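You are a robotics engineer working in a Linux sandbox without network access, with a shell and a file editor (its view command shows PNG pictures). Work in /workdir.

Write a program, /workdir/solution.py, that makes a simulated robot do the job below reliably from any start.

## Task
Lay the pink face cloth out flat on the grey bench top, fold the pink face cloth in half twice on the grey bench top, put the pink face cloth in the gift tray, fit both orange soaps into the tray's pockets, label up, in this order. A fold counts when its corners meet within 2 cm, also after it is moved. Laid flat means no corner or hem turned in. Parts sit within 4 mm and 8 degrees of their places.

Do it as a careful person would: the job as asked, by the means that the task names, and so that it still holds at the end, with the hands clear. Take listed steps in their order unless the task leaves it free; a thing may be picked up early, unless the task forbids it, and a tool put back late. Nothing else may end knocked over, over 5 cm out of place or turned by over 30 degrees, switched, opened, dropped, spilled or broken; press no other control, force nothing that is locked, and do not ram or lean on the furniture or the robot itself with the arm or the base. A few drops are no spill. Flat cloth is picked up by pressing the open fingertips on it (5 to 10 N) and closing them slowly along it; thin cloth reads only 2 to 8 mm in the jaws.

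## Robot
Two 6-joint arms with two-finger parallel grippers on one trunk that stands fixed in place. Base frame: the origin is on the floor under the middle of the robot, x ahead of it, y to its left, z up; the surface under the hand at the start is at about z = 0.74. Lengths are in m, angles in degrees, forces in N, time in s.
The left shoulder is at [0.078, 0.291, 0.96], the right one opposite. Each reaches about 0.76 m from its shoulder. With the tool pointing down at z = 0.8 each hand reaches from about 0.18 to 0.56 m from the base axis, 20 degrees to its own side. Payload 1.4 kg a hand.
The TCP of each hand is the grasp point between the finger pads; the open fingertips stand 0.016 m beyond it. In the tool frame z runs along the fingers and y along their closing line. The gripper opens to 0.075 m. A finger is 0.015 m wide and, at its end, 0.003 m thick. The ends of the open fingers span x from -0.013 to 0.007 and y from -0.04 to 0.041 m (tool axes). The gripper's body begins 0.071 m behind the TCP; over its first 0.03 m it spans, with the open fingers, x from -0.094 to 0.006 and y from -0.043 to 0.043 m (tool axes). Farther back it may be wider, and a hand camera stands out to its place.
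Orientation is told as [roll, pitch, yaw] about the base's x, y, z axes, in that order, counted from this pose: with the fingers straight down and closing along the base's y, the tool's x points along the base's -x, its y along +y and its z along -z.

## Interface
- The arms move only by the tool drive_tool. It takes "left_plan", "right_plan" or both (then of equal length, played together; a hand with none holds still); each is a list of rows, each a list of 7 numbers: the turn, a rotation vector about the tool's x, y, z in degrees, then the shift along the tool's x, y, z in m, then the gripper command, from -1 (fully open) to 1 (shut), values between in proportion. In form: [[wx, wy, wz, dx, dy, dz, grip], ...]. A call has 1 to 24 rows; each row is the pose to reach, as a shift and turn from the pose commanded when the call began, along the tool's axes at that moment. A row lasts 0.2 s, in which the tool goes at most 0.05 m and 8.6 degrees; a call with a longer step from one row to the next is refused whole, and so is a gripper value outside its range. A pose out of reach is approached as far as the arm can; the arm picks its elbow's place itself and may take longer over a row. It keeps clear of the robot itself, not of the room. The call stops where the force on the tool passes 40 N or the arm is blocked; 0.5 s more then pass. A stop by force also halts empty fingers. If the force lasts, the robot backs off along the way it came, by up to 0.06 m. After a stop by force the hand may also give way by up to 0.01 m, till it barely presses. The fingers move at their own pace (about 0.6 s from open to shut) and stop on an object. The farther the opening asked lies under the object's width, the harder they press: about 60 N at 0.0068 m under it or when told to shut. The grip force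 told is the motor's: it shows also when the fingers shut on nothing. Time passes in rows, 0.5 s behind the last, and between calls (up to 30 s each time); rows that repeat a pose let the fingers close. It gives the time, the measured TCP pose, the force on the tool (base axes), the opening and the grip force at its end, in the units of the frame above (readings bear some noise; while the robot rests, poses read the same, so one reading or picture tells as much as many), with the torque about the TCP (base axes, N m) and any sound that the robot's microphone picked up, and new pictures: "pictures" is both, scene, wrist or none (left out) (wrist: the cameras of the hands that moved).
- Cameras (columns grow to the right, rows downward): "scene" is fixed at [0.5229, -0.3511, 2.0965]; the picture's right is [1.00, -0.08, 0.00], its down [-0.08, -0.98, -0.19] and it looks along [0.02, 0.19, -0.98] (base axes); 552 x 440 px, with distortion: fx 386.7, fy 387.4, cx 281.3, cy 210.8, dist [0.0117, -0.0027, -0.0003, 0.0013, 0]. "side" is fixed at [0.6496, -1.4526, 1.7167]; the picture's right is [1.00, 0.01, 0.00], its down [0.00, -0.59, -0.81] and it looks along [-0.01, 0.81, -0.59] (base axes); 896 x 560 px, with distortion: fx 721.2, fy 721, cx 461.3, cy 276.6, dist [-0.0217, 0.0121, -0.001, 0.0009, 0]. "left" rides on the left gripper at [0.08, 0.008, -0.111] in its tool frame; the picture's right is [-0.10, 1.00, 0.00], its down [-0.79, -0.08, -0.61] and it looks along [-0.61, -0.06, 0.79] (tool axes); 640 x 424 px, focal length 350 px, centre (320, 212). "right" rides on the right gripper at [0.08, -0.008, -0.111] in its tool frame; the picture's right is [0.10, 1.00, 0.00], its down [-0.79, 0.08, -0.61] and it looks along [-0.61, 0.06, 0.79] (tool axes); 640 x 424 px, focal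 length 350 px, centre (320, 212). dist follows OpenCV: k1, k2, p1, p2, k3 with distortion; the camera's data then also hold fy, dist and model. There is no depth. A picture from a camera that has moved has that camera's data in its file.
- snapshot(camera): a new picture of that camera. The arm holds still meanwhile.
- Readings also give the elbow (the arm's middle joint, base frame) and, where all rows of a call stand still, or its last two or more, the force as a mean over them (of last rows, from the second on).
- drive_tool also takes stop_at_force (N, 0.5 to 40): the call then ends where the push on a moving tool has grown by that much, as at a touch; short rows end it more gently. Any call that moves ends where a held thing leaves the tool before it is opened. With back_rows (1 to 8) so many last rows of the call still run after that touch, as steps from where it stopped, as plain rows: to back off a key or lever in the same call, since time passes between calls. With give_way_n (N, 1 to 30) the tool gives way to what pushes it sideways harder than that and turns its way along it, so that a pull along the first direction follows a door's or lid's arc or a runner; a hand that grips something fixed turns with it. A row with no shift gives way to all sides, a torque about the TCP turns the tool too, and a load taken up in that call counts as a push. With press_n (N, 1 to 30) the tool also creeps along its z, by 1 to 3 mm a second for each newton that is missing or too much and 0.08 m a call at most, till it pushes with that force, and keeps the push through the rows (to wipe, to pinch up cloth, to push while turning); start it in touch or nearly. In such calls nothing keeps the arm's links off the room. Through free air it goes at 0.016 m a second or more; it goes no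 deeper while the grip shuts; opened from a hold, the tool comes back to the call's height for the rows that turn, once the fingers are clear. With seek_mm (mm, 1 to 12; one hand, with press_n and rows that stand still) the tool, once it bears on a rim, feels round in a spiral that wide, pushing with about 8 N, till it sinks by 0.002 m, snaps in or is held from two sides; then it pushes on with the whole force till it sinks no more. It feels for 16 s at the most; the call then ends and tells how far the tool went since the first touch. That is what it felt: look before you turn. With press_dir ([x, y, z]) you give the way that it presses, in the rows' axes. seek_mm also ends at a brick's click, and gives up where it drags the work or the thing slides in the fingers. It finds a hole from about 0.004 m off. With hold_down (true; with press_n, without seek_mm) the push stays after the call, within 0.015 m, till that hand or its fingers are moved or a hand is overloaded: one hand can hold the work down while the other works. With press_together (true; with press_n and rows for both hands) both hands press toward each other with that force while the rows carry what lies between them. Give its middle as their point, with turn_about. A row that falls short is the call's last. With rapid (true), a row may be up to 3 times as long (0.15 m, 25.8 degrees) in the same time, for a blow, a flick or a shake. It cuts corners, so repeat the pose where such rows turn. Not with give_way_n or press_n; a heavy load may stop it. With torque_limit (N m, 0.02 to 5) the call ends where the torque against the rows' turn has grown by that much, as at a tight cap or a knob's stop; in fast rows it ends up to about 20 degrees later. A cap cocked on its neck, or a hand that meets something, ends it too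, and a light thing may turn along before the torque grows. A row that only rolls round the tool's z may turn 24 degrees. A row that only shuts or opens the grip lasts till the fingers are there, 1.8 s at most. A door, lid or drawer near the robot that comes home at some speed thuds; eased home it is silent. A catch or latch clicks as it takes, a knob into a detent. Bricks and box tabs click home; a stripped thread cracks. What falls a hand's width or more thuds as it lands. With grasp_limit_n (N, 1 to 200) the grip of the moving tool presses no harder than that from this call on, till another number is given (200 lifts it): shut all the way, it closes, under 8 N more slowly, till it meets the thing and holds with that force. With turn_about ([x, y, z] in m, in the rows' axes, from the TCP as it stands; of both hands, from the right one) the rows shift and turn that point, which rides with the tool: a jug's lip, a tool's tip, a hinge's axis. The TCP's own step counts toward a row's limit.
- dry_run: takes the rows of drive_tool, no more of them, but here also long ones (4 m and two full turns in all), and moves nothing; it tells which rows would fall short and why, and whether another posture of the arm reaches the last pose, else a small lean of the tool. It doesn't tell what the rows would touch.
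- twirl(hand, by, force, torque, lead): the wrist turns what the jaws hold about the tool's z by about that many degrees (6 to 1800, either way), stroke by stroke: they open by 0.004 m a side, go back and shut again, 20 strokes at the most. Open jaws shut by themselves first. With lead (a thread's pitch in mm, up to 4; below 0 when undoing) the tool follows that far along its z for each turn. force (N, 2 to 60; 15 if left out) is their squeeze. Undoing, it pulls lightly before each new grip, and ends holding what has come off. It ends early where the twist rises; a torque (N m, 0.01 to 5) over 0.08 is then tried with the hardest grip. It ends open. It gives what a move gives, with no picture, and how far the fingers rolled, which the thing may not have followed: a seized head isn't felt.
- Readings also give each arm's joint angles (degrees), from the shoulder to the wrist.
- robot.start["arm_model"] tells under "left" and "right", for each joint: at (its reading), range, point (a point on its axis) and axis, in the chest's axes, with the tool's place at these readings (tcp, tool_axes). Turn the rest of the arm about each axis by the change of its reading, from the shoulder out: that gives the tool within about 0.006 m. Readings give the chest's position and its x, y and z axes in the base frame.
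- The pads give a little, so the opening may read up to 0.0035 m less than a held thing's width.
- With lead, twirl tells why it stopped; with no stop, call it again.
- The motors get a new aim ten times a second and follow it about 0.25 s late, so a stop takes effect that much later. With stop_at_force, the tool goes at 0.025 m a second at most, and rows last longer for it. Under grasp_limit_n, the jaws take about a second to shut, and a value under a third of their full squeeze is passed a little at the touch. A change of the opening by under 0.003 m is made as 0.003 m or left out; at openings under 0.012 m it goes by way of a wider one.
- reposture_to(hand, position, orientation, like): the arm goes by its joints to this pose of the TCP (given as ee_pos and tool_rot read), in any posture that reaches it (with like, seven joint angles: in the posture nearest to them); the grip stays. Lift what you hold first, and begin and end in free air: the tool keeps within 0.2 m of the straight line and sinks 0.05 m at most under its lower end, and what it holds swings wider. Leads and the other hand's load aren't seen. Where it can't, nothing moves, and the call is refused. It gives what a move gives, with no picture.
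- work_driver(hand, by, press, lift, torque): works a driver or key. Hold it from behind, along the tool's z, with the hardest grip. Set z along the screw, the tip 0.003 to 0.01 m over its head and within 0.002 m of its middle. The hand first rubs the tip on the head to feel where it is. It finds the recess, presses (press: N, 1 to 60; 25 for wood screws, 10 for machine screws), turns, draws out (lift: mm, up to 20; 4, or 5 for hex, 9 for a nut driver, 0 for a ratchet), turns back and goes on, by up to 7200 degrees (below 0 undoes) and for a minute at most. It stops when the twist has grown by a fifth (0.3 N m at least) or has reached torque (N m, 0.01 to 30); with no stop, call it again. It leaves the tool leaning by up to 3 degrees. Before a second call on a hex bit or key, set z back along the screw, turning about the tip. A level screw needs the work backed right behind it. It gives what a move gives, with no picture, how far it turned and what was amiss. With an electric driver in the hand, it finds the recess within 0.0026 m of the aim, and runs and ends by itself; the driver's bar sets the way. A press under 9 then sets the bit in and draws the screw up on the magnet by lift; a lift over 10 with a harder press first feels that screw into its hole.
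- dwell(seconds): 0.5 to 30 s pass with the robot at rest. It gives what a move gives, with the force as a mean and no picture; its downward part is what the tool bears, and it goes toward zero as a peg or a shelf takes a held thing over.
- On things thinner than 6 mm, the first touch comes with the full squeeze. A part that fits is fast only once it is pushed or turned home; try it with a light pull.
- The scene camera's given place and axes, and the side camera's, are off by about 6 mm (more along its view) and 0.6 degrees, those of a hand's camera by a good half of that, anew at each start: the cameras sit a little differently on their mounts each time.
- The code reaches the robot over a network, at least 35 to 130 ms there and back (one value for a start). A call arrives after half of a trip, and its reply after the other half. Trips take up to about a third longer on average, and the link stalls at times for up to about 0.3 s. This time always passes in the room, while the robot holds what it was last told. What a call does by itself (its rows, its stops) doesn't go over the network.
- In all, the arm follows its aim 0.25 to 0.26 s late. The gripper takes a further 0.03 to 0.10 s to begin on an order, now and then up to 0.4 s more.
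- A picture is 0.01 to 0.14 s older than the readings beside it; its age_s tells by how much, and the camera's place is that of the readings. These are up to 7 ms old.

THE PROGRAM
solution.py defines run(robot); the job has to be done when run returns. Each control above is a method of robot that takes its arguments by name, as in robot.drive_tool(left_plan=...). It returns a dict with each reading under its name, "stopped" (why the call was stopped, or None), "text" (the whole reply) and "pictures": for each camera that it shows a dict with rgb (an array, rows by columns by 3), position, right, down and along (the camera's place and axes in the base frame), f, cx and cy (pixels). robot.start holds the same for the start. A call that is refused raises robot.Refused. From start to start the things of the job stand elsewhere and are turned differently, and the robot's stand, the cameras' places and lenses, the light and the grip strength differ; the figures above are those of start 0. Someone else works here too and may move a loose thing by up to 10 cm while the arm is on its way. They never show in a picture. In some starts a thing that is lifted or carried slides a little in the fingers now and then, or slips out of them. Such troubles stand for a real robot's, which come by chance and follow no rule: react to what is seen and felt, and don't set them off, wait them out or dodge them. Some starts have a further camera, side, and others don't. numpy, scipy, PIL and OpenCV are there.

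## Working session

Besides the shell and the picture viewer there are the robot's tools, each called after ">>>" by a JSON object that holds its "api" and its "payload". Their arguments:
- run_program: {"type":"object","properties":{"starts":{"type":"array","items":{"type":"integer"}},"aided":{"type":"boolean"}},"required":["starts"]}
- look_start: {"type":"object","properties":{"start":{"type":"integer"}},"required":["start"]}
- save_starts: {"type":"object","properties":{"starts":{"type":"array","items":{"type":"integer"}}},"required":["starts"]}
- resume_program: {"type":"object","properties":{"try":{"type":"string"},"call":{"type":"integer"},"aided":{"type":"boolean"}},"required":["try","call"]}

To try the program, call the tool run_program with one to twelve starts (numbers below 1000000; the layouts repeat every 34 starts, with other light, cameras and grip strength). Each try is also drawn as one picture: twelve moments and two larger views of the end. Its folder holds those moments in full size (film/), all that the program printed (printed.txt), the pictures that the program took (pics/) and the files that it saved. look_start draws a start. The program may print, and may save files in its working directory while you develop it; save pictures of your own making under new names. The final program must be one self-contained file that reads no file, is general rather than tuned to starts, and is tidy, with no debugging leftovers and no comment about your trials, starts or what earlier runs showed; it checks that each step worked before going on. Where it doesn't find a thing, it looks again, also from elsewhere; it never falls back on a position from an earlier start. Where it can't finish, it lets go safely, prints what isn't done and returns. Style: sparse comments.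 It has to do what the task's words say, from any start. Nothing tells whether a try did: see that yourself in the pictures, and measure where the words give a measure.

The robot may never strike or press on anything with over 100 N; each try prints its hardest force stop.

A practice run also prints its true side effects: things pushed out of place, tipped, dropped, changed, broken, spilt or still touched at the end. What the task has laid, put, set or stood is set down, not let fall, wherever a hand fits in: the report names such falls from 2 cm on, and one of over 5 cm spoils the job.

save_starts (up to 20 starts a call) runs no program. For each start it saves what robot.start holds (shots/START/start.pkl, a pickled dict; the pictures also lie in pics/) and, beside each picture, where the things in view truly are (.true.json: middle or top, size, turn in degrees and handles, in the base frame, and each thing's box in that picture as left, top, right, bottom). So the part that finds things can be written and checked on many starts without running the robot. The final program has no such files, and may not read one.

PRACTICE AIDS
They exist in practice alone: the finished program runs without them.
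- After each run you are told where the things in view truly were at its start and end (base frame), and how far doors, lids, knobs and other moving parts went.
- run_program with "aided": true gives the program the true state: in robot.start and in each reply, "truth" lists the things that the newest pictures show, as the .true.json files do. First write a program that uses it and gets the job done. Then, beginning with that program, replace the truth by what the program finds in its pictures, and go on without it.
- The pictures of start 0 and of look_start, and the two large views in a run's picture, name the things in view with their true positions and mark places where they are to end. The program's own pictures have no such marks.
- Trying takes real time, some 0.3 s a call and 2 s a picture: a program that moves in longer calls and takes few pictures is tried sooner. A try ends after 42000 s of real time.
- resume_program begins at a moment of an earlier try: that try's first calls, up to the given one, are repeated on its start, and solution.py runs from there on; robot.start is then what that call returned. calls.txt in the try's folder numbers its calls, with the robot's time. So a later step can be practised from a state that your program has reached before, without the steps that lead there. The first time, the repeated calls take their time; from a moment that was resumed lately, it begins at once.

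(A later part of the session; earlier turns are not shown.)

```bash
cd /workdir; cat src/e_cloth.py
```

```text
# ---------------------------------------------------------------- the cloth

EDGE = {1: 0.003, 2: 0.013, 3: 0.009, 4: 0.02}


class Spot:
    """A pinch at `at`, steered by the outline's point `mark`.

    At an edge, one finger pins the cloth there while the other sweeps the edge `inward` against it;
    the hand leans as it closes, so that the sweeping finger stays `step` below the pinning one.
    """

    def __init__(self, at, mark, R, inward=None, step=0.0, radius=0.035):
        self.at, self.mark, self.R, self.inward, self.step, self.radius = at, mark, R, inward, step, radius
        self.trim = 0.0

    def pads(self, pose, width):
        """The ends of the pinning and of the sweeping finger."""
        p, R = pose
        half = width / 2 * R[:, 1] * np.sign(R[:2, 1] @ self.inward)
        return tips(p, R) + half, tips(p, R) - half

    def stop(self, width, height, rock=0.0):
        """The fingertips' middle at an opening, with the lower one at a height, and the orientation."""
        if self.inward is None:
            return self.at, height, width, self.R
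        lean = self.trim + math.asin(min((self.step + rock) / max(width, 0.016), 0.64))
        R = turn_of(-lean * np.r_[left_of(self.inward), 0]) @ self.R
        back = width / 2 * R[:2, 1] * np.sign(R[:2, 1] @ self.inward)
        return self.at - back, height + width / 2 * abs(R[2, 1]), width, R


def pair_of_grasps(places, options, room):
    """The cheapest orientations for both hands that keep them apart: (cost, orientations), or None."""
    left, right = (options[h][:50] for h in HANDS)
    for cost, *turns in sorted(((a[0] + b[0], a[1], b[1]) for a in left for b in right), key=lambda p: p[0]):
        if gap_between(*[(over(places[h], 0, R), R) for h, R in zip(HANDS, turns)]) > room:
            return cost, dict(zip(HANDS, turns))
    return None


def swing_of(point, centre, to):
    """How far the cloth turns, like a trailer, when it is dragged by a point, and how much it may buckle."""
    angle = wrap(bearing(centre - point) - bearing(point - to))
    left = math.atan(math.tan(math.radians(angle / 2)) * math.exp(-norm(to - point) / 0.25))
    return 2 * math.degrees(left) - angle, max(abs(angle) - 65, 0)


class Cloth:
    def __init__(self, rig):
        self.rig = rig
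        self.shift = {h: np.zeros(2) for h in HANDS}
        self.floor = dict.fromkeys(HANDS, 0.0)
        self.sighted = set()
        self.tried, self.doubled = [], []
        self.tray = None
        self.near = np.array([0.31, 0.15])
        self.ahead = np.array([1.0, 0.0])

    def place(self, x, y):
        """A point of the work area, counted from the middle of its near side."""
        return self.near + x * self.ahead + y * left_of(self.ahead)

    def look(self):
        """The cloth's outline, with the hands out of the way; also keeps the work area clear of the tray."""
        self.tray = self.rig.search(find_tray, 'the tray')
        outline = self.rig.search(find_cloth, 'the cloth')
        self.near[1] = np.clip(points_of(self.tray, CUBE * TRAY)[:, 1].max() + 0.2, 0.15, 0.26)
        dev_outline(outline)  #DEV
        return outline

    def sight(self, hand, points, mark, radius=0.035, search=0.04, z=0.003):
        """Update where this hand finds what an outline shows; returns the change, or None."""
        change = match_outline(self.rig.hand_view(hand), points + self.shift[hand], mark + self.shift[hand],
                               radius, search if hand in self.sighted else 0.06, z)
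        log('  sight', hand, None if change is None else (change * 1000).round(), (self.shift[hand] * 1000).round(), DBG.pop('match', ''))  #DEV
        if change is not None:
            self.shift[hand] = self.shift[hand] + change
            self.sighted.add(hand)
            for other in set(HANDS) - self.sighted:
                self.shift[other] = 0.7 * self.shift[hand]
        return change

    def paths(self, ways, turns=None):
        """Poses that take the fingertips through stops (xy, height, opening, orientation), the wrists leaning apart."""
        paths = {h: [] for h in ways}
        for stops in zip(*ways.values()):
            axis = np.r_[left_of(unit(stops[0][0] - stops[-1][0])), 0]
            for tilt in np.radians(np.arange(0, 25, 2)):
                poses = [leaning(h, stop[0] + self.shift[h], stop[1],
                                 turn_of(SIGN[h] * tilt * axis) @ (stop[3] if len(stop) > 3 else turns[h]))
                         for h, stop in zip(ways, stops)]
                if len(poses) < 2 or gap_between(*poses) > 0.028:
                    break
            for hand, pose, stop in zip(ways, poses, stops):
                paths[hand].append((*pose, stop[2] if len(stop) > 2 else None))
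        return paths

    def hover(self, shape, spots, width, layers):
        """Bring the open fingers over the spots as the hands' own cameras see them."""
        rig, height = self.rig, 0.014 + 0.005 * layers

        def above(z):
            return self.paths({h: [s.stop(width, z)] for h, s in spots.items()})

        high = {h: path[0][:2] for h, path in above(height + 0.055).items()}
        if not rig.travel(high, width, then=above(height + 0.022), hold=1, pictures='wrist'):
            return False
        for look in range(3):
            changes = [self.sight(h, shape, s.mark, s.radius, z=EDGE[layers]) for h, s in spots.items()]
            if any(c is None for c in changes):
                return False
            if look and max(map(norm, changes)) < 0.008:
                break
            if not rig.move(above(height), step=0.012, hold=1, check=True):
                return False
            rig.settle(list(spots), 0.003, 2)
            rig.stay(list(spots), pictures='wrist')
        return True

    def gauge(self, hand, shape, spot, layers):
        """Note the point of the cloth on which the inner finger has come down; returns how far it is off."""
        p, R = self.rig.pose(hand)
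        pad = spot.pads((p, R), self.rig.width(hand))[0]
        level = pad[2] + min(0.007 * R[2, 0], -0.013 * R[2, 0]) - BENCH
        self.floor[hand] = level - 0.0015 * layers
        self.sight(hand, shape, spot.mark, 0.63 * spot.radius, 0.02, level + EDGE[layers] - EDGE[1])
        off, spot.at = pad[:2] - self.shift[hand] - spot.at, pad[:2] - self.shift[hand]
        log(f'  gauge {hand[0]} in={off @ spot.inward * 1000:.1f} side={off @ left_of(spot.inward) * 1000:.1f} level={level * 1000:.1f}')  #DEV
        return off

    def pinch(self, shape, spots, width, layers=1, exact=False, push=6.0, level=0.0):
        """Pinch the cloth at the spots; False if it is not there or not caught."""
        rig = self.rig
        if not self.hover(shape, spots, width, layers):
            return False

        def close(hands, widths, lift=0.0, rock=0.0, **options):
            paths = self.paths({h: [s.stop(w, level + lift + 0.001, rock) for w in widths] for h, s in spots.items()})
            return rig.move({h: paths[h] for h in hands}, **options)

        def touch(rock, finger, **options):
            """Bear down on one finger alone; returns the heights at which it is read."""
            close(spots, [width], 0.003 if finger else 0.003 * layers, rock, step=0.008)
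            close(spots, [width], 0.0, rock, push=VAR['feel'], hold=2, **options)
            dev_show(rig, list(spots), 'touch')  #DEV
            return {h: s.pads(rig.pose(h), width)[finger][2] for h, s in spots.items()}

        if exact:
            bench, clear = touch(0.007, 1), 0.004 + 0.005 * layers
            for tries in range(3):
                shifts, wanted = dict(self.shift), {h: s.at for h, s in spots.items()}
                close(spots, [width], clear, -0.005, step=0.012)
                cloth = touch(-0.005, 0, pictures='wrist')
                offs = {h: self.gauge(h, shape, s, layers) for h, s in spots.items()}
                if tries == 2 or all(abs(offs[h] @ s.inward) < 0.006 and norm(offs[h]) < 0.29 * s.radius for h, s in spots.items()):
                    break
                log('NOTE again')  #DEV
                close(spots, [width], clear, -0.005, step=0.012)
                for hand, spot in spots.items():
                    spot.at, self.shift[hand] = wanted[hand], shifts[hand] - 0.8 * offs[hand]
            for hand, spot in spots.items():
                spot.trim = np.clip(cloth[hand] - bench[hand] - spot.step - VAR['bias'][layers], -0.005, 0.005) / width
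                log(f'  LEVEL {hand[0]} layers={layers} bench={(bench[hand] - BENCH) * 1000:.1f} step={(cloth[hand] - bench[hand]) * 1000:.1f} trim={math.degrees(spot.trim):.1f}')  #DEV
        elif not close(spots, [width], step=0.008):
            return False
        # Small changes of the opening get lost, so the last one is large.
        widths = [*np.linspace(width, 0.013, math.ceil((width - 0.013) / 0.0045) + 1), VAR['shut'] * exact]
        while VAR.get('chunks') and len(widths) > 3: close(spots, widths[:3], push=push, pictures='wrist'); widths = widths[3:]  #DEV
        if not close(spots, widths, push=push, hold=3):
            close(spots, [0], push=push, hold=2)
        dev_show(rig, list(spots), 'pinch')  #DEV
        slack = [h for h in spots if rig.squeeze(h) < 5]
        if slack:
            close(slack, [0.008, 0], push=push, hold=3)
            dev_show(rig, slack, 'regrip')  #DEV
        return all(rig.width(h) > 0.001 for h in spots)

    def carry(self, ways, turns=None, step=0.02, **options):
        """Take the fingertips through their stops; False if the cloth is lost on the way."""
        done = self.rig.move(self.paths(ways, turns), step=step, check=True, **options)
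        dev_show(self.rig, list(ways), 'carry')  #DEV
        return done and all(self.rig.width(h) > 0.0008 for h in ways)

    def let_go(self, hands, width=0.045):
        """Bring whatever is held down to the bench, open and lift off."""
        rig = self.rig
        paths = {}
        for hand in hands:
            p, R = rig.arms[hand].goal
            if tips(p, R)[2] > BENCH + 0.045 and 0.0008 < rig.width(hand) < 0.025:
                paths[hand] = [(*leaning(hand, tips(p, R)[:2], 0.04, R), None)]
        if paths:
            rig.move(paths)
        poses = {h: rig.arms[h].goal for h in hands if rig.arms[h].width < 0.025}
        if poses:
            rig.move({h: [(p + f * width / 2 * abs(R[2, 1]) * UP, R, f * width) for f in (0.3, 0.65, 1)]
                      for h, (p, R) in poses.items()}, hold=1)
        rig.rise(hands, 0.1)

    # Spreading

    def staleness(self, xy):
        return sum(norm(xy - old) < 0.03 for old in self.tried[-10:] + 4 * self.doubled)

    def hems(self, outline):
        """Pairs of corners that may be the ends of one hem: (doubt, corner, next corner), the likeliest first."""
        corners, found = outline.corners, []
        for i, a in enumerate(corners):
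            for b in (corners[(i + k) % len(corners)] for k in (1, 2, 3)[:len(corners) - 1]):
                length = norm(b.xy - a.xy)
                doubt = (abs(length - CLOTH) + outline.bulge(a, b)
                         + 0.002 * (max(a.angle - 100, 0) + max(b.angle - 100, 0)))
                if doubt < 0.065 and length < CLOTH + 0.02:
                    found.append((1000 * doubt + 5 * (self.staleness(a.xy) + self.staleness(b.xy)), a, b))
        return sorted(found, key=lambda f: f[0])

    def lay_stop(self, hand, x, z):
        return self.place(0.025 + x, SIGN[hand] * (CLOTH / 2 - 0.018)), z

    def hem_holds(self, a, b):
        """Ways for both hands to take a hem by its ends: (cost, spots, orientations at the end)."""
        inward = left_of(unit(b.xy - a.xy))
        for pair, by_edge in itertools.product(((a, b), (b, a)), (True, False)):
            ends, side = dict(zip(HANDS, pair)), unit(pair[0].xy - pair[1].xy)
            square = wrap(bearing(left_of(self.ahead)) - bearing(side))
            if abs(square) > 68:
                continue
            if by_edge:
                places = {h: c.xy - SIGN[h] * 0.018 * side + 0.012 * inward for h, c in ends.items()}
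                options = {h: grasps(h, places[h] + self.shift[h], along(inward, 7), 20) for h in HANDS}
            else:
                places = {h: c.xy + 0.02 * c.inward for h, c in ends.items()}
                options = {h: grasps(h, places[h] + self.shift[h], across(c.inward), 40) for h, c in ends.items()}
            for hand in HANDS:
                xy, z = self.lay_stop(hand, 0, 0)
                finals = [tool(yaw_of(R) + square, 12) for _, R in options[hand]]
                options[hand] = [o for o, R in zip(options[hand], finals)
                                 if abs(wrap(yaw_of(R) - bearing(xy - base_of(hand)[:2]))) < 106]
            found = pair_of_grasps(places, options, 0.025)
            if found:
                cost, turns = found
                spots = {h: Spot(places[h] + 0.016 * inward, c.xy, turns[h], inward) if by_edge
                         else Spot(places[h], c.xy, turns[h]) for h, c in ends.items()}
                cost = 0.2 * cost + 0.1 * abs(square) + (0 if by_edge else VAR['corner'] + 20 * (pair[0] is b))
                yield cost, spots, {h: tool(yaw_of(turns[h]) + square, 12) for h in HANDS}

    def hang_and_lay(self, outline, spots, turns):
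        """Lift a hem till the cloth hangs free, then draw it down flat toward the robot."""
        log('LAY', 'corner' if spots['left'].inward is None else 'edge', 'rapid' * (VAR['k'] % 2), *[s.mark.round(2) for s in spots.values()])  #DEV

        def ways(stops):
            return {h: [self.lay_stop(h, x, z) for x, z in stops] for h in HANDS}

        marks = [s.mark for s in spots.values()]
        self.tried += marks
        if self.pinch(outline.points, spots, 0.044):
            doubled = [s.mark for h, s in spots.items() if self.rig.width(h) > 0.0051]
            if doubled and len(self.doubled) < 3:
                log('NOTE doubled')  #DEV
                self.doubled += doubled
                return self.let_go(HANDS)
            self.doubled = []
            up = ways([(0.15, 0.2), (0.26, 0.31), (0.34, 0.295)])
            if (self.carry({h: [(s.at, 0.05)] for h, s in spots.items()}, {h: s.R for h, s in spots.items()})
                    and self.carry(up, turns, 0.03, hold=3)):
                dev_side(self.rig)  #DEV
                if VAR['k'] % 2:
                    self.carry(ways([(0.34, 0.275), (0.34, 0.275), (0.25, 0.24), (0.16, 0.165), (0.095, 0.09), (0.06, 0.055),
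                                     (0.035, 0.032), (0.015, 0.017), (0, 0.008)]), turns, 0.12, rapid=True)
                else:
                    self.carry(ways([(0.34, 0.26), (0.22, 0.21), (0.13, 0.11), (0.045, 0.035), (0, 0.008)]), turns, 0.03)
        self.let_go(HANDS)

    def drags_to_bring(self, outline, a, b):
        """Drags by either end of a hem, costed by how well it then lies for both hands."""
        drags = []
        for corner, other, sign in ((a, b, 1), (b, a, -1)):
< truncated lines 280-404 >
        rig, extra = self.rig, 0.008 * (layers - 1)

        def approach(*stops, **options):
            return self.carry({h: [(xy - x * way, self.floor[h] + extra + z) for x, z in stops] for h, xy in ends.items()},
                              turns, 0.015, hold=1, **options)

        def correct(search):
            for hand in ends:
                change = self.sight(hand, shape, marks[hand], 0.022, search, self.floor[hand] + EDGE[layers] + 0.001)
                if len(ends) == 1 and change is not None and abs(change @ left_of(way)) < 0.028:
                    # The camera looks along the hem and judges that distance less well than the arm keeps it.
                    self.shift[hand] = self.shift[hand] - (change @ left_of(way)) * left_of(way)
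            dev_track('lay', self, *VAR['uv'])  #DEV

        for search, *stops in VAR['lay'][layers]:
            if not approach(*stops):
                return
            if search < 0.03:
                rig.settle(list(ends), 0.002, 2)
            rig.stay(list(ends), pictures='wrist')
            correct(search)
        level = 0.003 + 0.005 * layers
        pins = {h: Spot(xy - 0.003 * way, None, tool(yaw_of(turns[h]), pitch_of(turns[h])), -way) for h, xy in ends.items()}
        if approach((0.005, 0.026), (0, 0.012), pictures='wrist'):
            dev_track('placed', self, *VAR['uv'])  #DEV
            self.carry({h: [(*s.stop(0.006, self.floor[h] + level)[:2], None, s.R)] for h, s in pins.items()}, None, 0.008, hold=1, pictures='wrist')
            dev_track('low', self, *VAR['uv'])  #DEV
            self.unroll(pins, level, 0.04 + 0.006 * layers, -0.3)

    def outlook(self, hand, xy, way, slope, distance, other=None):
        """A pose from which a hand's camera looks along `way`, down by `slope`, at a point of the cloth."""
        target = np.r_[xy + self.shift[hand], BENCH + 0.012]
        ray = np.r_[way * math.cos(math.radians(slope)), -math.sin(math.radians(slope))]
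        for back, aside, above in itertools.product(np.arange(0, 0.15, 0.02), (0, -12, 12, -24, 24), (20, 26, 14, 32)):
            R = tool(bearing(way) + aside, 90 - slope - above)
            p = target - (distance + back) * ray - R @ [0.08, 0.008 * SIGN[hand], -0.111]
            if (tips(p, R)[2] > BENCH + 0.05 and reaches(hand, p, R)
                    and (other is None or gap_between((p, R), other) > 0.03)):
                return p, R
        return None

    def first_fold(self, outline):
        """Lift the near hem till the rest has slid closer, then lay it on the far hem."""
        log('FOLD1')  #DEV
        quad, u, v = self.frame_of(outline)
        dev_order(quad); VAR['uv'] = u, v  #DEV
        spots, shifts = self.near_corners(outline), self.shift
        if self.pinch(quad, spots, VAR['d1'] + 0.012, exact=True, push=VAR['push1']):
            dev_bite(self, spots, u, v)  #DEV
            slid, shifts, ends = quad - VAR['slide'] * u, dict(self.shift), {}
            marks, turns = dict(zip(HANDS, slid[:1:-1])), {h: s.R for h, s in spots.items()}
            for hand, spot in spots.items():
                # A hem that is not doubled over in the jaws gives less when it is let out.
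                grip, single = spot.at - spot.mark, self.rig.width(hand) < 0.004
                past = VAR['past'] + SIGN[hand] * VAR['skew'] + VAR['single'] * single
                ends[hand] = marks[hand] + grip + (past - 2 * grip @ u) * u + VAR['o'] * v
            if self.carry({h: [(s.at + 0.003 * u, 0.03), (s.at + VAR['topx'] * u, VAR['top'])]
                           for h, s in spots.items()}, turns):
                self.lay_on(slid, marks, ends, turns, u, 1)
        self.let_go(HANDS)
        self.shift = shifts

    def second_fold(self, outline, least=0.0058):
        """Lay the strip's left end on its right one."""
        log('FOLD2')  #DEV
        rig, hand = self.rig, 'left'
        quad, u, v = self.frame_of(outline)
        VAR['uv'] = u, v  #DEV
        bite, inset = VAR['d2'], VAR['s2']
        left, right = unit(quad[0] - quad[3]), unit(quad[1] - quad[2])
        edge, end = quad[3] + inset * left, quad[2] + inset * right
        turns = self.steady(hand, (edge, bearing(u), 0), (end + bite * v, bearing(u), VAR['out2']), least=0)
        if not turns:
            raise Failed('the folded cloth is out of reach')
        spot, shifts = Spot(edge - bite * v, quad[3] + 0.5 * inset * left, turns[0], -v, VAR['step2']), self.shift
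        if self.pinch(quad, {hand: spot}, bite + 0.014, 2, True, push=VAR['push2']):
            rig.stay([hand], pictures='wrist'); dev_track('pinch', self, u, v)  #DEV
            grip, shifts = spot.at - edge, dict(self.shift)
            end = end + grip - (VAR['past2'] + 2 * grip @ v) * v + VAR['u2'] * u

            def way(*stops):
                return {hand: [(spot.at + f * (end - spot.at), z) for f, z in stops]}

            first = {hand: [(spot.at - 0.004 * v, 0.025, None, spot.stop(0, 0)[3])]}
            if (self.carry(first) and rig.width(hand) > least
                    and self.carry(way((0.3, 0.085), (0.45, 0.095)), {hand: turns[0]}) and rig.width(hand) > least):
                self.lay_on(quad, {hand: quad[2]}, {hand: end}, {hand: turns[1]}, -v, 2)
            else:
                log('NOTE thin', rig.width(hand))  #DEV
                # The lower layer is slipping out: draw the end back taut and let it settle.
                self.carry({hand: [(spot.at + 0.008 * v, 0.04, None, turns[0])]})
                self.carry({hand: [(spot.at + 0.02 * v, 0.04, 0.04), (spot.at + 0.035 * v, 0.05, 0.06)]}, {hand: turns[0]}, 0.008)
        self.let_go([hand])
        self.shift = shifts

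    # Stowing

    def slide(self, hand, shape, centre, side, to, spin, level=0.0):
        """Press the open fingers on the folded cloth, and shift and turn it as a whole."""
        at, to = centre + VAR['off'] * heading(bearing(side) - 45), to + VAR['off'] * heading(bearing(side) - 45 + spin)
        for yaw in bearing(side) + np.array([-125, 55, -105, -65, -35, 145]):
            turns = self.steady(hand, (at, yaw, 0), (to, yaw + spin, 0))
            if turns:
                break
        else:
            raise Failed('the folded cloth is out of reach')
        start, end = ({hand: R} for R in turns)
        done = (self.hover(shape, {hand: Spot(at, centre, turns[0], radius=0.06)}, 0.066, 4)
                and self.carry({hand: [(at, level + 0.012)]}, start, 0.01)
                and self.carry({hand: [(at, level + 0.009)]}, start, push=5.0, hold=1))
        if done:
            self.carry({hand: [(to, level + 0.009)]}, end, 0.01, push=5.0, hold=1)
            self.carry({hand: [(to, level + 0.009), (to, level + 0.04)]}, end, 0.015)
        self.let_go([hand])
        return done

    def landing(self, tray, turn, rest, gap=0.03):
        """Where a pinch ends that has the packet's far side `rest` ahead and its middle to the left; and its way."""
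        trail = heading(bearing(tray[1][:, 0]) + turn)
        return points_of(tray, BED)[:2] + (HALF_BED - gap - rest[0]) * trail - rest[1] * left_of(trail), trail

    def stow_plan(self, at, inward):
        """The best way to pinch a spine at a place and land it in the tray: (cost, orientation, turn), or None."""
        hand, plans = 'right', []
        for side, turn in itertools.product((90, -90), (0, 90, 180, 270)):
            end, trail = self.landing(self.tray, turn, (0.1, -0.012))
            azimuth = bearing(end - base_of(hand)[:2])
            yaw, final, lean = bearing(inward) + side, bearing(trail) + side, -math.copysign(40, side)
            if abs(wrap(final - azimuth)) > 115 or abs(wrap(bearing(trail) - azimuth)) > 125:
                continue
            poses = (at, yaw, lean), (at, yaw, 0), (at - 0.03 * inward, yaw, 0.2 * lean)
            both = self.steady(hand, *poses, (end, final, lean), (end + 0.06 * trail, final, lean),
                               (end - 0.025 * trail, final, 0.35 * lean), least=-14)
            turns = both or self.steady(hand, *poses, least=-14)
            if turns:
                far = norm(end + 0.11 * trail - base_of(hand)[:2])
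                plans.append((abs(pitch_of(turns[1])) + 50 * (not both) + 300 * max(far - 0.58, 0)
                              + 0.2 * max(abs(wrap(final - azimuth)) - 80, 0), turns[1], turn))
        return min(plans, key=lambda p: p[0], default=None)

    def berth(self):
        """Where, and which way round, the packet is best taken up: (centre, the way from its spine)."""
        rim = points_of(self.tray, TRAY * [[1, 1, 0], [-1, 1, 0], [-1, -1, 0], [1, -1, 0]])[:, :2].astype(np.float32)
        options = []
        for x, turn in itertools.product((0.08, 0.1, 0.12), (15, 32)):
            inward = heading(bearing(self.ahead) + turn)
            ring = [a * inward + b * left_of(inward) for a in (-0.1, -0.07, 0, 0.07) for b in (-0.07, 0, 0.07)]
            for y in np.arange(-0.22, 0.05, 0.01):
                centre = self.place(x, y)
                if centre[1] > 0.04 and all(cv2.pointPolygonTest(rim, tuple(centre + d), True) < -0.03 for d in ring):
                    plans = [self.stow_plan(centre + d * self.ahead - 0.028 * inward + 0.012 * left_of(inward), inward)
                             for d in (-0.015, 0.015)]
                    options.append((sum(p[0] if p else 150 for p in plans), centre, inward))
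                    break
        if not options:
            raise Failed('there is no room beside the tray')
        log('  berths', [(round(o[0]), o[1].round(2).tolist(), round(bearing(o[2]))) for o in options])  #DEV
        return min(options, key=lambda o: o[0])[1:]

    def present(self, outline, inward):
        """Turn the packet's spine, from which `inward` points, toward the right hand."""
        to, way = self.berth()
        for _ in range(3):
            quad, inward, side = self.frame_of(outline, inward)
            spin = wrap(bearing(way) - bearing(inward))
            log('PRESENT', quad.mean(0), to, round(spin)); dev_state('present', inward, side)  #DEV
            if (abs(spin) < 20 and norm(to - quad.mean(0)) < 0.04
                    and self.stow_plan(quad[0] + VAR['d3'] * inward - VAR['s3'] * side, inward)):
                break
            if self.slide('left', quad, quad.mean(0), side, to, spin):
                inward = heading(bearing(inward) + spin)
            outline = self.look()
        return outline, inward

    def stow(self, outline, inward, stay=False):
        """Lift the packet by its spine till the layers hang free, and lay it down again; returns its new way."""
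        log('STOW', 'bench' * stay)  #DEV
        rig, hand, bite = self.rig, 'right', VAR['d3']
        quad, u, v = self.frame_of(outline, inward)
        edge = quad[0] - VAR['s3'] * v
        plan = self.stow_plan(edge + bite * u, u)
        if not plan:
            raise Failed('the folded cloth is out of reach')
        _, R, turn = plan
        log('  plan', round(plan[0]), turn, round(wrap(yaw_of(R) - bearing(u))), round(pitch_of(R)))  #DEV
        spot, tray = Spot(edge + bite * u, edge, R, u, VAR['step3'], 0.065), self.tray

        def pin(tray):
            rest = (quad[2:].mean(0) - spot.at) @ u, (quad.mean(0) - spot.at) @ v
            end, trail = (spot.at, u) if stay else self.landing(tray, turn, rest, VAR['gap'])
            found = Spot(end, None, rz(math.radians(bearing(trail) - bearing(u))) @ R, trail, spot.step)
            found.trim = spot.trim
            return found

        def down(end, *stops):
            level = self.floor[hand] + 0.005 * (not stay)
            return {hand: [(end.at + x * end.inward, level + z, None, end.stop(0, 0)[3]) for x, z in stops]}

        seen = None
        if not stay:
            end = pin(tray)
            rig.travel({hand: self.paths({hand: [(end.at + 0.02 * end.inward, 0.1, None, end.R)]})[hand][0][:2]},
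                       0.06, hold=1, pictures='wrist')
            shift = np.r_[self.shift[hand], 0]
            seen = sight_tray(rig.hand_view(hand), (tray[0] + shift, tray[1]))
            log('  tray', None if seen is None else (seen[0] - tray[0] - shift) * 1000); DBG.clear()  #DEV
        trail = u
        if self.pinch(quad, {hand: spot}, bite + 0.026, 4, True, push=VAR['push3']) and rig.width(hand) > 0.0072:
            end, far = pin(tray if seen is None else (seen[0] - np.r_[self.shift[hand], 0], seen[1])), VAR['travel']
            rig.stay([hand], pictures='wrist'); dev_state('held', u, v); VAR['uv'] = end.inward, left_of(end.inward)  #DEV
            if (self.carry({hand: [(spot.at + x * u, z) for x, z in ((0.005, 0.05), (0.03, 0.11), (0.05, 0.18))]},
                           {hand: spot.stop(0, 0)[3]})
                    and self.carry(down(end, (far, 0.175)), None, 0.025, hold=2, pictures='wrist')
                    and not dev_state('over', *VAR['uv'])  #DEV
                    and self.carry(down(end, (far, 0.13), (far - 0.022, 0.108), (0.5 * far, 0.075), (0.22 * far, 0.045),
                                        (0.005, 0.022), (0, VAR['end3'])), None, 0.012, hold=1, pictures='wrist')):
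                dev_state('down', *VAR['uv'])  #DEV
                trail = end.inward
                if VAR['butt'] and not stay:
                    end.at = end.at + VAR['butt'] * trail
                    self.carry(down(end, (0, VAR['end3'])), None, 0.008, hold=1, pictures='wrist')
                    dev_state('down', *VAR['uv'])  #DEV
                self.unroll({hand: end}, VAR['low3'] + 0.005 * (not stay), bite + 0.01, push=1.5)
        self.let_go([hand], 0.05)
        return trail

    def shake_out(self, outline, hand, corner, inward, level, push):
        """Pinch the top layer of the folded cloth near its open corner, and lift it till the rest falls open."""
        log('SHAKE', hand, level, push)  #DEV
        at = corner + 0.04 * inward
        options = grasps(hand, at + self.shift[hand], across(inward), 60)
        if options:
            spot = Spot(at, corner, options[0][1])
            if self.pinch(outline.points, {hand: spot}, 0.04, 4, push=push, level=level):
                def stop(x, y, z):
                    xy = self.place(x, y)
                    return xy, z, None, tool(bearing(xy - base_of(hand)[:2]))

                if self.carry({hand: [(at, 0.06), (at + 0.06 * inward, 0.2), (at + 0.06 * inward, 0.3)]}, {hand: spot.R}, 0.03):
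                    self.carry({hand: [stop(0.2, -0.03, 0.34)]}, None, 0.04, hold=2)
                    dev_side(self.rig)  #DEV
                    self.carry({hand: [stop(0.22, -0.02, 0.27), stop(0.1, -0.07, 0.14), stop(0.01, -0.11, 0.03), stop(0, -0.12, 0.01)]}, None, 0.04)
        self.let_go([hand])

    def overhang(self, outline):
        """How far the cloth reaches beyond the tray's bed."""
        local = (outline.points - points_of(self.tray, BED)[:2]) @ self.tray[1][:2, :2]
        return abs(local).max() - HALF_BED
```

```bash
cd /workdir; sed -n 276,408p src/e_cloth.py
```

```text
    def drags_to_bring(self, outline, a, b):
        """Drags by either end of a hem, costed by how well it then lies for both hands."""
        drags = []
        for corner, other, sign in ((a, b, 1), (b, a, -1)):
            for x in np.arange(0.0, 0.26, 0.03):
                for y in np.arange(-0.13, 0.2, 0.03):
                    to = self.place(x, y)
                    swing, buckle = swing_of(corner.xy, outline.centre, to)
                    if buckle < 20 and norm(to - corner.xy) > 0.05:
                        end = to + rz(math.radians(swing))[:2, :2] @ (other.xy - corner.xy)
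                        cost = (norm(to - self.place(0.04, 0.13 * sign)) ** 2
                                + norm(end - self.place(0.04, -0.13 * sign)) ** 2
                                + 20 * min((end - self.near) @ self.ahead + 0.03, 0) ** 2)
                        drags.append((cost + 0.01 * self.staleness(corner.xy) + 0.001 * buckle, corner, to))
        return drags

    def drags_to_open(self, outline):
        """Long outward drags, by the corners that look most like the cloth's own."""
        drags = []
        for corner in outline.corners:
            for x, y, cost in ((-0.03, 0.12, 0), (-0.03, 0.04, 3), (0, -0.12, 15), (0.24, 0.17, 45), (0.2, -0.1, 55)):
                to = self.place(x, y)
                way = to - corner.xy
                if norm(way) > 0.08:
                    cost += (2 * max(corner.angle - 100, 0) + 15 * self.staleness(corner.xy)
                             + 20 * unit(way) @ corner.inward + 250 * (corner.xy - outline.centre) @ self.ahead
                             + 200 * max(0.23 - norm(way), 0) + 1.5 * swing_of(corner.xy, outline.centre, to)[1])
                    drags.append((cost, corner, to))
        return drags

    def within_reach(self, drags):
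        """For each corner its cheapest drag that a hand can make: (hand, spot, where to)."""
        options, done = {}, set()
        for _, corner, to in sorted(drags, key=lambda d: d[0]):
            at = corner.xy + 0.02 * corner.inward
            if corner not in options:
                options[corner] = [(*o, h) for h in HANDS
                                   for o in grasps(h, at + self.shift[h], across(corner.inward), 60)[:1]]
            usable = [o for o in options[corner] if norm(to - base_of(o[2])[:2]) < 0.62]
            if usable and corner not in done:
                done.add(corner)
                _, R, hand = min(usable, key=lambda o: o[0])
                yield hand, Spot(at, corner.xy, R), to

    def drag(self, outline, hand, spot, to):
        self.tried.append(spot.mark)
        self.doubled = []
        log('PULL', hand, spot.mark, to)  #DEV
        if self.pinch(outline.points, {hand: spot}, 0.044, 3):
            way, azimuth = to - spot.mark, bearing(to - base_of(hand)[:2])
            yaw = wrap(yaw_of(spot.R) - azimuth) + swing_of(spot.mark, outline.centre, to)[0]
            if self.carry({hand: [(spot.at + 0.15 * way, 0.04)]}, {hand: spot.R}, 0.03):
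                self.carry({hand: [(spot.at + 0.9 * way, 0.025), (spot.at + way, 0.007)]},
                           {hand: tool(azimuth + np.clip(yaw, -95, 95))}, 0.03)
        self.let_go([hand])

    def moves(self, outline):
        """The moves that may spread the cloth further, the best first."""
        hems = self.hems(outline) if outline.area > 0.56 * CLOTH ** 2 else []
        holds = [(doubt + cost, *hold) for doubt, *hem in hems[:4] for cost, *hold in self.hem_holds(*hem)]
        log('  holds', [round(h[0]) for h in holds], [round(h[0]) for h in hems])  #DEV
        for cost, *hold in sorted(holds, key=lambda h: h[0])[:3]:
            if cost < hems[0][0] + 55:
                yield self.hang_and_lay, *hold
        for drags in [self.drags_to_bring(outline, *hem[1:]) for hem in hems[:1]] + [self.drags_to_open(outline)]:
            for drag in self.within_reach(drags):
                yield self.drag, *drag

    def spread(self):
        """Work on the cloth till it lies flat where both hands can fold it."""
        before, stuck = None, 0
        for _ in range(VAR['attempts']):
            outline = self.look()
            if outline.is_flat() and self.near_corners(outline):
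                return outline
            stuck = stuck + 1 if before and outline.is_like(before) else 0
            before = outline
            moves = list(itertools.islice(self.moves(outline), stuck // 2 + 1))
            if not moves:
                raise Failed('no corner of the cloth is within reach')
            move, *details = moves[stuck // 2 % len(moves)]
            move(outline, *details)
        raise Failed('the cloth does not lie flat')

    # Folding

    def frame_of(self, outline, ahead=None):
        """The outline's corners, near left, near right, far right, far left, and its axes."""
        quad = outline.quad()
        quad = np.roll(quad, -int(np.argmin((quad + np.roll(quad, -1, 0)) @ (self.ahead if ahead is None else ahead))), 0)
        return quad, unit(quad[2] + quad[3] - quad[0] - quad[1]), unit(quad[0] + quad[3] - quad[1] - quad[2])

    def steady(self, hand, *poses, least=-12):
        """Orientations of one pitch for the fingertips at places (xy, yaw, roll), or None."""
        for pitch in sorted(range(least, 45, 2), key=abs):
            turns = [tool(yaw, pitch, roll) for _, yaw, roll in poses]
            places = [xy + self.shift[hand] for xy, *_ in poses]
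            if all(reaches(hand, over(xy + k * unit(xy - base_of(hand)[:2]), z, R), R)
                   for xy, R in zip(places, turns) for k, z in ((-0.006, -0.02), (0.012, 0), (0.012, 0.04))):
                return turns
        return None

    def near_corners(self, outline):
        """The pinches for the first fold, if the flat cloth lies well for it."""
        quad, u, v = self.frame_of(outline)
        if norm((quad[0] + quad[1]) / 2 - self.near) > 0.07 or u @ self.ahead < 0.95:
            return None
        spots = {}
        for hand, corner in zip(HANDS, quad):
            s = SIGN[hand]
            at, yaw = corner - s * VAR['s1'] * v + VAR['d1'] * u, bearing(-s * v)
            turns = self.steady(hand, (at - 0.01 * u, yaw, s * 5), (at + (0.23 - VAR['slide']) * u, yaw, 0), least=14)
            if not turns:
                return None
            spots[hand] = Spot(at, corner, turns[1], u, VAR['step1'])
        return spots

    def unroll(self, pins, level, width, rock=0.0, push=0.0):
        """Undo a pinch: one finger pins the layers down while the other lets their edge out."""
        def stops(*steps):
            return {h: [s.stop(w, self.floor[h] + level + z, rock * w) for w, z in steps] for h, s in pins.items()}

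        widths = np.linspace(0.014, width, math.ceil((width - 0.014) / 0.009) + 1)
        self.carry(stops(*[(w, 0) for w in widths]), hold=1, push=push, pictures='wrist')
        dev_track('pinned', self, *VAR['uv'])  #DEV
        self.carry(stops((width, 0.009), (width, 0.022), (width, 0.047)))

    def lay_on(self, shape, marks, ends, turns, way, layers):
        """Bring held edges down on `ends` by sight, steeply so that nothing slides, and let them unroll."""
        rig, extra = self.rig, 0.008 * (layers - 1)

        def approach(*stops, **options):
            return self.carry({h: [(xy - x * way, self.floor[h] + extra + z) for x, z in stops] for h, xy in ends.items()},
```

```bash
cd /workdir; cat src/c_rig.py; cat src/x14.py src/x27.py
```

```text
# ---------------------------------------------------------------- motion

class Arm:
    """What one arm was told, what it is meant to do, and how it lags."""

    def __init__(self, pose, width):
        self.sent = self.goal = pose
        self.width = width
        self.adrift = False
        self.side = np.zeros(6)
        self.lead = np.array([-FRICTION, FRICTION])
        self.mounts = []
        self.grey = None


class Rig:
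    """Moves the hands through absolute poses, leading each joint by its friction."""

    def __init__(self, robot):
        self.robot = robot
        self.reply = robot.start
        self.scene = None, None
        self.has_side = 'side' in self.reply.get('pictures', {})
        self.arms = {h: Arm(self.pose(h), 0.0 if self.squeeze(h) > 3 else self.width(h)) for h in HANDS}
        for hand in HANDS:
            if hand in self.reply.get('pictures', {}):
                self.hand_view(hand)

    def pose(self, hand):
        R = Rot.from_euler('xyz', self.reply[hand + '_tool_rot'], degrees=True).as_matrix() @ DOWN
        return np.array(self.reply[hand + '_ee_pos'], float), R

    def width(self, hand):
        return self.reply[hand + '_width']

    def squeeze(self, hand):
        return self.reply[hand + '_finger_force']

    def aims(self, hand, poses, push):
        arm = self.arms[hand]
        before, aims = inverse(hand, *arm.goal), []
        for p, R, width in poses:
            q = inverse(hand, p, R)
            if q is not None and before is not None:
                arm.side = np.clip(arm.side + (q - before) / math.radians(0.25), -1, 1)
                lead = arm.lead.mean(0) + arm.side * (arm.lead[1] - arm.lead[0]) / 2
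                if push:
                    lead = lead - push * forward(hand, q)[2][2] / STIFFNESS
                p, R, _ = forward(hand, q + lead)
            aims.append((p, R, width))
            before = q
        return aims

    @staticmethod
    def subdivide(starts, paths, step, degrees):
        rows, now = {h: [] for h in paths}, dict(starts)
        for stops in zip(*paths.values()):
            legs, count = {}, 1
            for hand, stop in zip(paths, stops):
                p0, R0, w0 = now[hand]
                now[hand] = p, R, w = [old if new is None else new for old, new in zip(now[hand], stop)]
                legs[hand] = p0, R0, w0, p - p0, turn_between(R0, R), w - w0
                count = max(count, math.ceil(norm(p - p0) / step - 1e-6),
                            math.ceil(math.degrees(norm(legs[hand][4])) / degrees - 1e-6))
            for hand, (p0, R0, w0, dp, dr, dw) in legs.items():
                rows[hand] += [(p0 + f * dp, R0 @ turn_of(f * dr), w0 + f * dw)
                               for f in np.arange(1, count + 1) / count]
        return rows

    def plans(self, rows):
        plans = {}
        for hand, poses in rows.items():
            (p0, R0), before = self.arms[hand].sent, np.zeros(3)
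            plan = plans[hand + '_plan'] = []
            for p, R, width in poses:
                turn = np.degrees(turn_between(R0, R))
                before = min((turn, turn - 360 * unit(turn)), key=lambda t: norm(t - before))
                plan.append(np.r_[before, R0.T @ (p - p0), np.clip(round(1 - 2 * width / SPAN, 4), -1, 1)].tolist())
        return plans

    def feasible(self, rows):
        sparse = {h: r[::-math.ceil(len(r) / 24)][::-1] for h, r in rows.items()}
        text = self.robot.dry_run(**self.plans(sparse))['text']
        if 'fall short' in text: log('  | DRY', text[:200])  #DEV
        return 'fall short' not in text

    def move(self, paths, step=0.03, push=0.0, hold=0, check=False, pictures=None, **options):
        """Play paths of (position, orientation, opening), None keeping a value; True if not cut short."""
        arms = {h: self.arms[h] for h in paths}
        sides = {h: a.side for h, a in arms.items()}
        pace = 3 if options.get('rapid') else 1
        poses = self.subdivide({h: (*a.goal, a.width) for h, a in arms.items()}, paths, step, 7.5 * pace)
        aims = {h: self.aims(h, poses[h], push) for h in arms}
        rows = self.subdivide({h: (*a.sent, a.width) for h, a in arms.items()}, aims, 0.049 * pace, 8.4 * pace)
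        if check and not self.feasible(rows):
            for hand, arm in arms.items():
                arm.side = sides[hand]
            return False
        rows = {h: r + r[-1:] * hold for h, r in rows.items()}
        left = len(next(iter(rows.values())))
        while left:
            done = min(left, 24)
            extra = {'pictures': pictures} if pictures and done == left else {}
            self.reply = self.robot.drive_tool(**self.plans({h: r[:done] for h, r in rows.items()}),
                                               **options, **extra)
            dev_reply(self.reply)  #DEV
            short = re.findall(r'out of reach.*?row (\d+).*?short by ([\d.]+) m', self.reply['text'])
            if short:
                done = min(int(row) for row, _ in short)
            for hand, arm in arms.items():
                *arm.sent, arm.width = rows[hand][done - 1]
                arm.adrift |= bool(short)
            if self.reply['stopped'] or any(float(by) > 0.003 for _, by in short):
                for hand, arm in arms.items():
                    arm.goal, arm.side = self.pose(hand), np.zeros(6)
                    if self.reply['stopped']:
                        arm.sent = arm.goal
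                return False
            rows, left = {h: r[done:] for h, r in rows.items()}, left - done
        for hand, arm in arms.items():
            arm.goal = poses[hand][-1][:2]
        return True

    def stay(self, hands, rows=1, **options):
        return self.move({h: [(None, None, None)] * rows for h in hands}, **options)

    def grip(self, hands, width, **options):
        return self.move({h: [(None, None, width)] for h in hands}, **options)

    def travel(self, goals, width=None, then=None, **options):
        """Go to poses through free air along the joints' own arcs, and on through `then`."""
        paths = {}
        for hand, goal in goals.items():
            q0, q1 = inverse(hand, *self.arms[hand].goal), inverse(hand, *goal)
            paths[hand] = [(*goal, width)] if q0 is None else (q0, q1)
        count = 1
        for hand, ends in paths.items():
            if len(ends) == 2:
                (p0, R0), (p1, R1) = self.arms[hand].goal, goals[hand]
                count = max(count, math.ceil(norm(p1 - p0) / 0.037),
                            math.ceil(math.degrees(norm(turn_between(R0, R1))) / 7))
        for hand, ends in paths.items():
            if len(ends) == 2:
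                floor = min(self.arms[hand].goal[0][2], goals[hand][0][2])
                steps = [forward(hand, ends[0] + (ends[1] - ends[0]) * k / count)[:2] for k in range(1, count + 1)]
                paths[hand] = [(np.r_[p[:2], max(p[2], floor)], R, width) for p, R in steps]
            else:
                paths[hand] = ends * count
            paths[hand] += then[hand] if then else []
        return self.move(paths, step=0.044, check=True, **options)

    def settle(self, hands, within=0.002, tries=3, **options):
        """Work off what the joints' friction has left of the error."""
        for _ in range(tries):
            astray = []
            for hand in hands:
                arm, now = self.arms[hand], self.pose(hand)
                if norm(now[0] - arm.goal[0]) < within and norm(turn_between(now[1], arm.goal[1])) < 0.02:
                    continue
                wanted, reached = inverse(hand, *arm.goal), inverse(hand, *now)
                if wanted is None or reached is None:
                    continue
                astray.append(hand)
                for j, error in enumerate(wanted - reached):
                    if abs(error) > math.radians(0.07):
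                        if abs(arm.side[j]) > 0.9:
                            arm.lead[int(arm.side[j] > 0), j] += 0.9 * error
                        arm.side[j] = math.copysign(1, error)
                arm.lead = np.clip(arm.lead, np.array([-FRICTION, FRICTION]) - 0.025,
                                   np.array([-FRICTION, FRICTION]) + 0.025)
            if not astray:
                break
            self.stay(hands, 2, **options)

    def rise(self, hands, height, width=None):
        """Straight up until the fingertips are that high."""
        paths = {}
        for hand in hands:
            p, R = self.arms[hand].goal
            end = tips(p, R)
            if end[2] < BENCH + height - 0.002:
                paths[hand] = [(*leaning(hand, end[:2], height, R), width)]
        return self.move(paths) if paths else True

    def park(self, hands=HANDS):
        """Out of the way at the sides, with open fingers."""
        goals = {}
        for hand in hands:
            R = tool(55 * SIGN[hand])
            goal = over((0.21, 0.53 * SIGN[hand]), 0.17, R), R
            if norm(self.arms[hand].goal[0] - goal[0]) > 0.01:
                goals[hand] = goal
        self.rise(goals, 0.1)
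        if goals and not self.travel(goals, SPAN):
            for hand in goals:
                self.arms[hand].adrift = True
        for hand, (p, R) in goals.items():
            arm = self.arms[hand]
            if arm.adrift:
                rpy = Rot.from_matrix(R @ DOWN).as_euler('xyz', degrees=True)
                try:
                    self.reply = self.robot.reposture_to(hand=hand, position=p.tolist(), orientation=rpy.tolist())
                except self.robot.Refused:
                    continue
                dev_show(self, hand, 'reposture')  #DEV
                arm.sent = arm.goal = self.pose(hand) if self.reply['stopped'] else (p, R)
                arm.side, arm.adrift = np.zeros(6), False

    def hand_view(self, hand):
        """The hand camera's picture in the last reply, placed by the fingertips that it shows."""
        if hand not in self.reply.get('pictures', {}):
            self.stay([hand], pictures='wrist')
        arm, view = self.arms[hand], View(self.reply['pictures'][hand])
        p, R = self.pose(hand)
        if self.width(hand) > 0.035 and self.squeeze(hand) < 2:
            error = view.mount_error(p, R, self.width(hand))
            if error is not None:
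                arm.mounts.append(error)
        if arm.mounts:
            view.at = view.at + R @ np.median(arm.mounts, 0)
        view.hide_gripper(p, R, self.width(hand))
        view.balance()
        return view

    def fixed_view(self, camera='scene'):
        reply = self.robot.snapshot(camera=camera)
        dev_reply(reply)  #DEV
        view = View(reply['pictures'][camera])
        ahead = [[0.3, -0.3, BENCH], [0.75, -0.3, BENCH], [0.75, 0.35, BENCH], [0.3, 0.35, BENCH]]
        region = cv2.fillConvexPoly(np.zeros_like(view.seen), view.pixels(ahead).astype(np.int32), 1)
        view.balance(region > 0)
        return view

    def outlooks(self):
        """Views of the bench: the scene camera's first, then those from elsewhere."""
        self.park()
        if self.scene[0] is not self.reply:
            self.scene = self.reply, self.fixed_view()
        yield self.scene[1]
        yield self.fixed_view()
        if self.has_side:
            yield self.fixed_view('side')
        for y in (0.25, 0.0):
            for hand in HANDS:
                R = tool(0, 55)
                if self.travel({hand: leaning(hand, (0.4, y * SIGN[hand]), 0.4, R)}, hold=1, pictures='wrist'):
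                    view = self.hand_view(hand)
                    self.park()
                    yield view

    def search(self, finder, what):
        for view in self.outlooks():
            found = finder(view)
            if found:
                return found
        raise Failed(f'{what} is not to be seen')

def defaults():
    VAR.update(k=1, attempts=10, corner=15, soap_attempts=5, feel=4.0, bias={1:0.001,2:0.001,4:-0.003}, post=0.01,
               o=-0.0105, past=-0.005, single=0.003, skew=-0.002, slide=0.115, top=0.145, topx=-0.04, push1=6.0, step1=0.003, d1=0.027, s1=0.022, shut=0.0012,
               d2=0.034, s2=0.05, step2=0.006, out2=20, past2=0.003, u2=0.007, push2=8.0,
               d3=0.04, s3=0.055, step3=0.012, back3=0.02, push3=8.0, low3=0.01, off=0.015, gap=0.03, travel=0.108, end3=0.014, butt=0,
               lay={1:((0.06,(0.11,0.085),(0.1,0.06)),(0.04,(0.062,0.075),(0.04,0.068)),(0.02,(0.022,0.055),(0.012,0.04))),
                    2:((0.06,(0.062,0.088)),(0.04,(0.042,0.08),(0.022,0.062)),(0.02,(0.011,0.045)))})
def views(job, targets, u, v, tag, slopes):
    for slope in slopes:
        goals={h:job.outlook(h,xy,way,slope,0.17) for h,(xy,way) in targets.items()}; goals={h:g for h,g in goals.items() if g}
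        if goals and job.rig.travel(goals,SPAN,hold=1,pictures='wrist'): dev_state(f'{tag}{slope}',u,v)
        else: log('  no view',tag,slope)
def run(robot):
    try: main(robot)
    except Exception: log('  | EXC',traceback.format_exc()[-600:])
STARTS=[0,1,6,7,11,13,14,16,17,20,21,23]
def view(job,tag,xy,way,slopes,hands):
    for slope in slopes:
        for h in hands:
            for off in (0,-15,15):
                g=job.outlook(h,xy,heading(bearing(way)+off),slope,0.16)
                if g and job.rig.travel({h:(g[0]+0.04*UP,g[1])},SPAN,then={h:[(*g,None)]},hold=1,pictures='wrist'):
                    dev_view(job,tag,h,xy,way); job.rig.rise([h],0.1); return h
    log('  no view',tag)
def main(robot):
    dev_reply(robot.start); n=which(robot); i=STARTS.index(n) if n in STARTS else 0; defaults()
    V=dict(travel=[0.1,0.115][i%2],end3=[0.012,0.02][i//2%2],attempts=8); VAR.update(V); log('VAR',V)
    rig=Rig(robot); job=Cloth(rig)
    for _ in range(2):
        VAR['pairs']=None
        o=job.spread(); q,u,v=job.frame_of(o)
        job.first_fold(o); o=job.look()
        if o.area<0.58*CLOTH**2: break
    else: return
    q,u,v=job.frame_of(o); dev_state('fold1',u,v)
    for k in range(3):
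        job.second_fold(o,0.0058 if k<2 else 0.003); o=job.look(); dev_state('fold2',u,v)
        if o.area<0.45*CLOTH**2: break
    if o.area>0.37*CLOTH**2: return
    q,u,v=job.frame_of(o)
    view(job,'packR',q[2],v,(28,36,45),['right']); rig.park(['right']); inward=-v
    o,inward=job.present(o,inward); q,u,v=job.frame_of(o,inward)
    view(job,'packL',q[3],-v,(28,36,45),['left']); rig.park(['left'])
    if NOW[0]<350:
        job.stow(o,inward,True); o=job.look(); q,u,v=job.frame_of(o,inward); dev_state('stow',u,v)
        view(job,'packL',q[3],-v,(28,36,45),['left']); rig.park(['left'])
    T=[dict(gap=0.03,travel=0.108),dict(gap=0.012,butt=0.027,travel=0.108),dict(gap=-0.012,travel=0.082)][i%3]; VAR.update(T); log('VAR',T)
    for _ in range(2):
        o,inward=job.present(o,inward)
        w=job.stow(o,inward); o=job.look(); dev_state('stow',w,left_of(w))
        log('off centre',np.array([w,left_of(w)])@(o.centre-points_of(job.tray,BED)[:2]),'area',round(o.area/CLOTH**2,3),'overhang',round(job.overhang(o),3))
        if job.overhang(o)<0.06: break
    else: return
    q,u,v=job.frame_of(o,w); side=left_of(w)
    view(job,'tray',q[3],-side,(52,62),['right','left']); rig.park()
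    if NOW[0]>540: return
    rel=o.points-points_of(job.tray,BED)[:2]
    move=(HALF_BED+[0.012,0.006,0.006][i%3]-np.percentile(rel@w,93))*w+(HALF_BED+0.012-np.percentile(rel@side,93))*side
    log('CORNER',move.round(3),job.tray[0].round(3))
    try: job.slide('right',q,q.mean(0),v,q.mean(0)+move,wrap(bearing(w)-bearing(u)),0.005)
    except Failed as e: log('NOTE',e)
    o=job.look(); dev_state('square',w,side); log('  tray now',job.tray[0].round(3))
    q,u,v=job.frame_of(o,w)
    if NOW[0]>520: return
    lv,push=[(0.014,0),(0.009,0),(0.004,4)][i//4]
    job.shake_out(o,'right',q[3],unit(-u-v),job.floor['right']+0.005+lv,push); VAR['pairs']=None
    for _ in range(3):
        o=job.look()
        if NOW[0]>520 or o.is_flat() or job.overhang(o)<0.06: return
        move,*d=next(job.moves(o)); move(o,*d)
    job.look()
```

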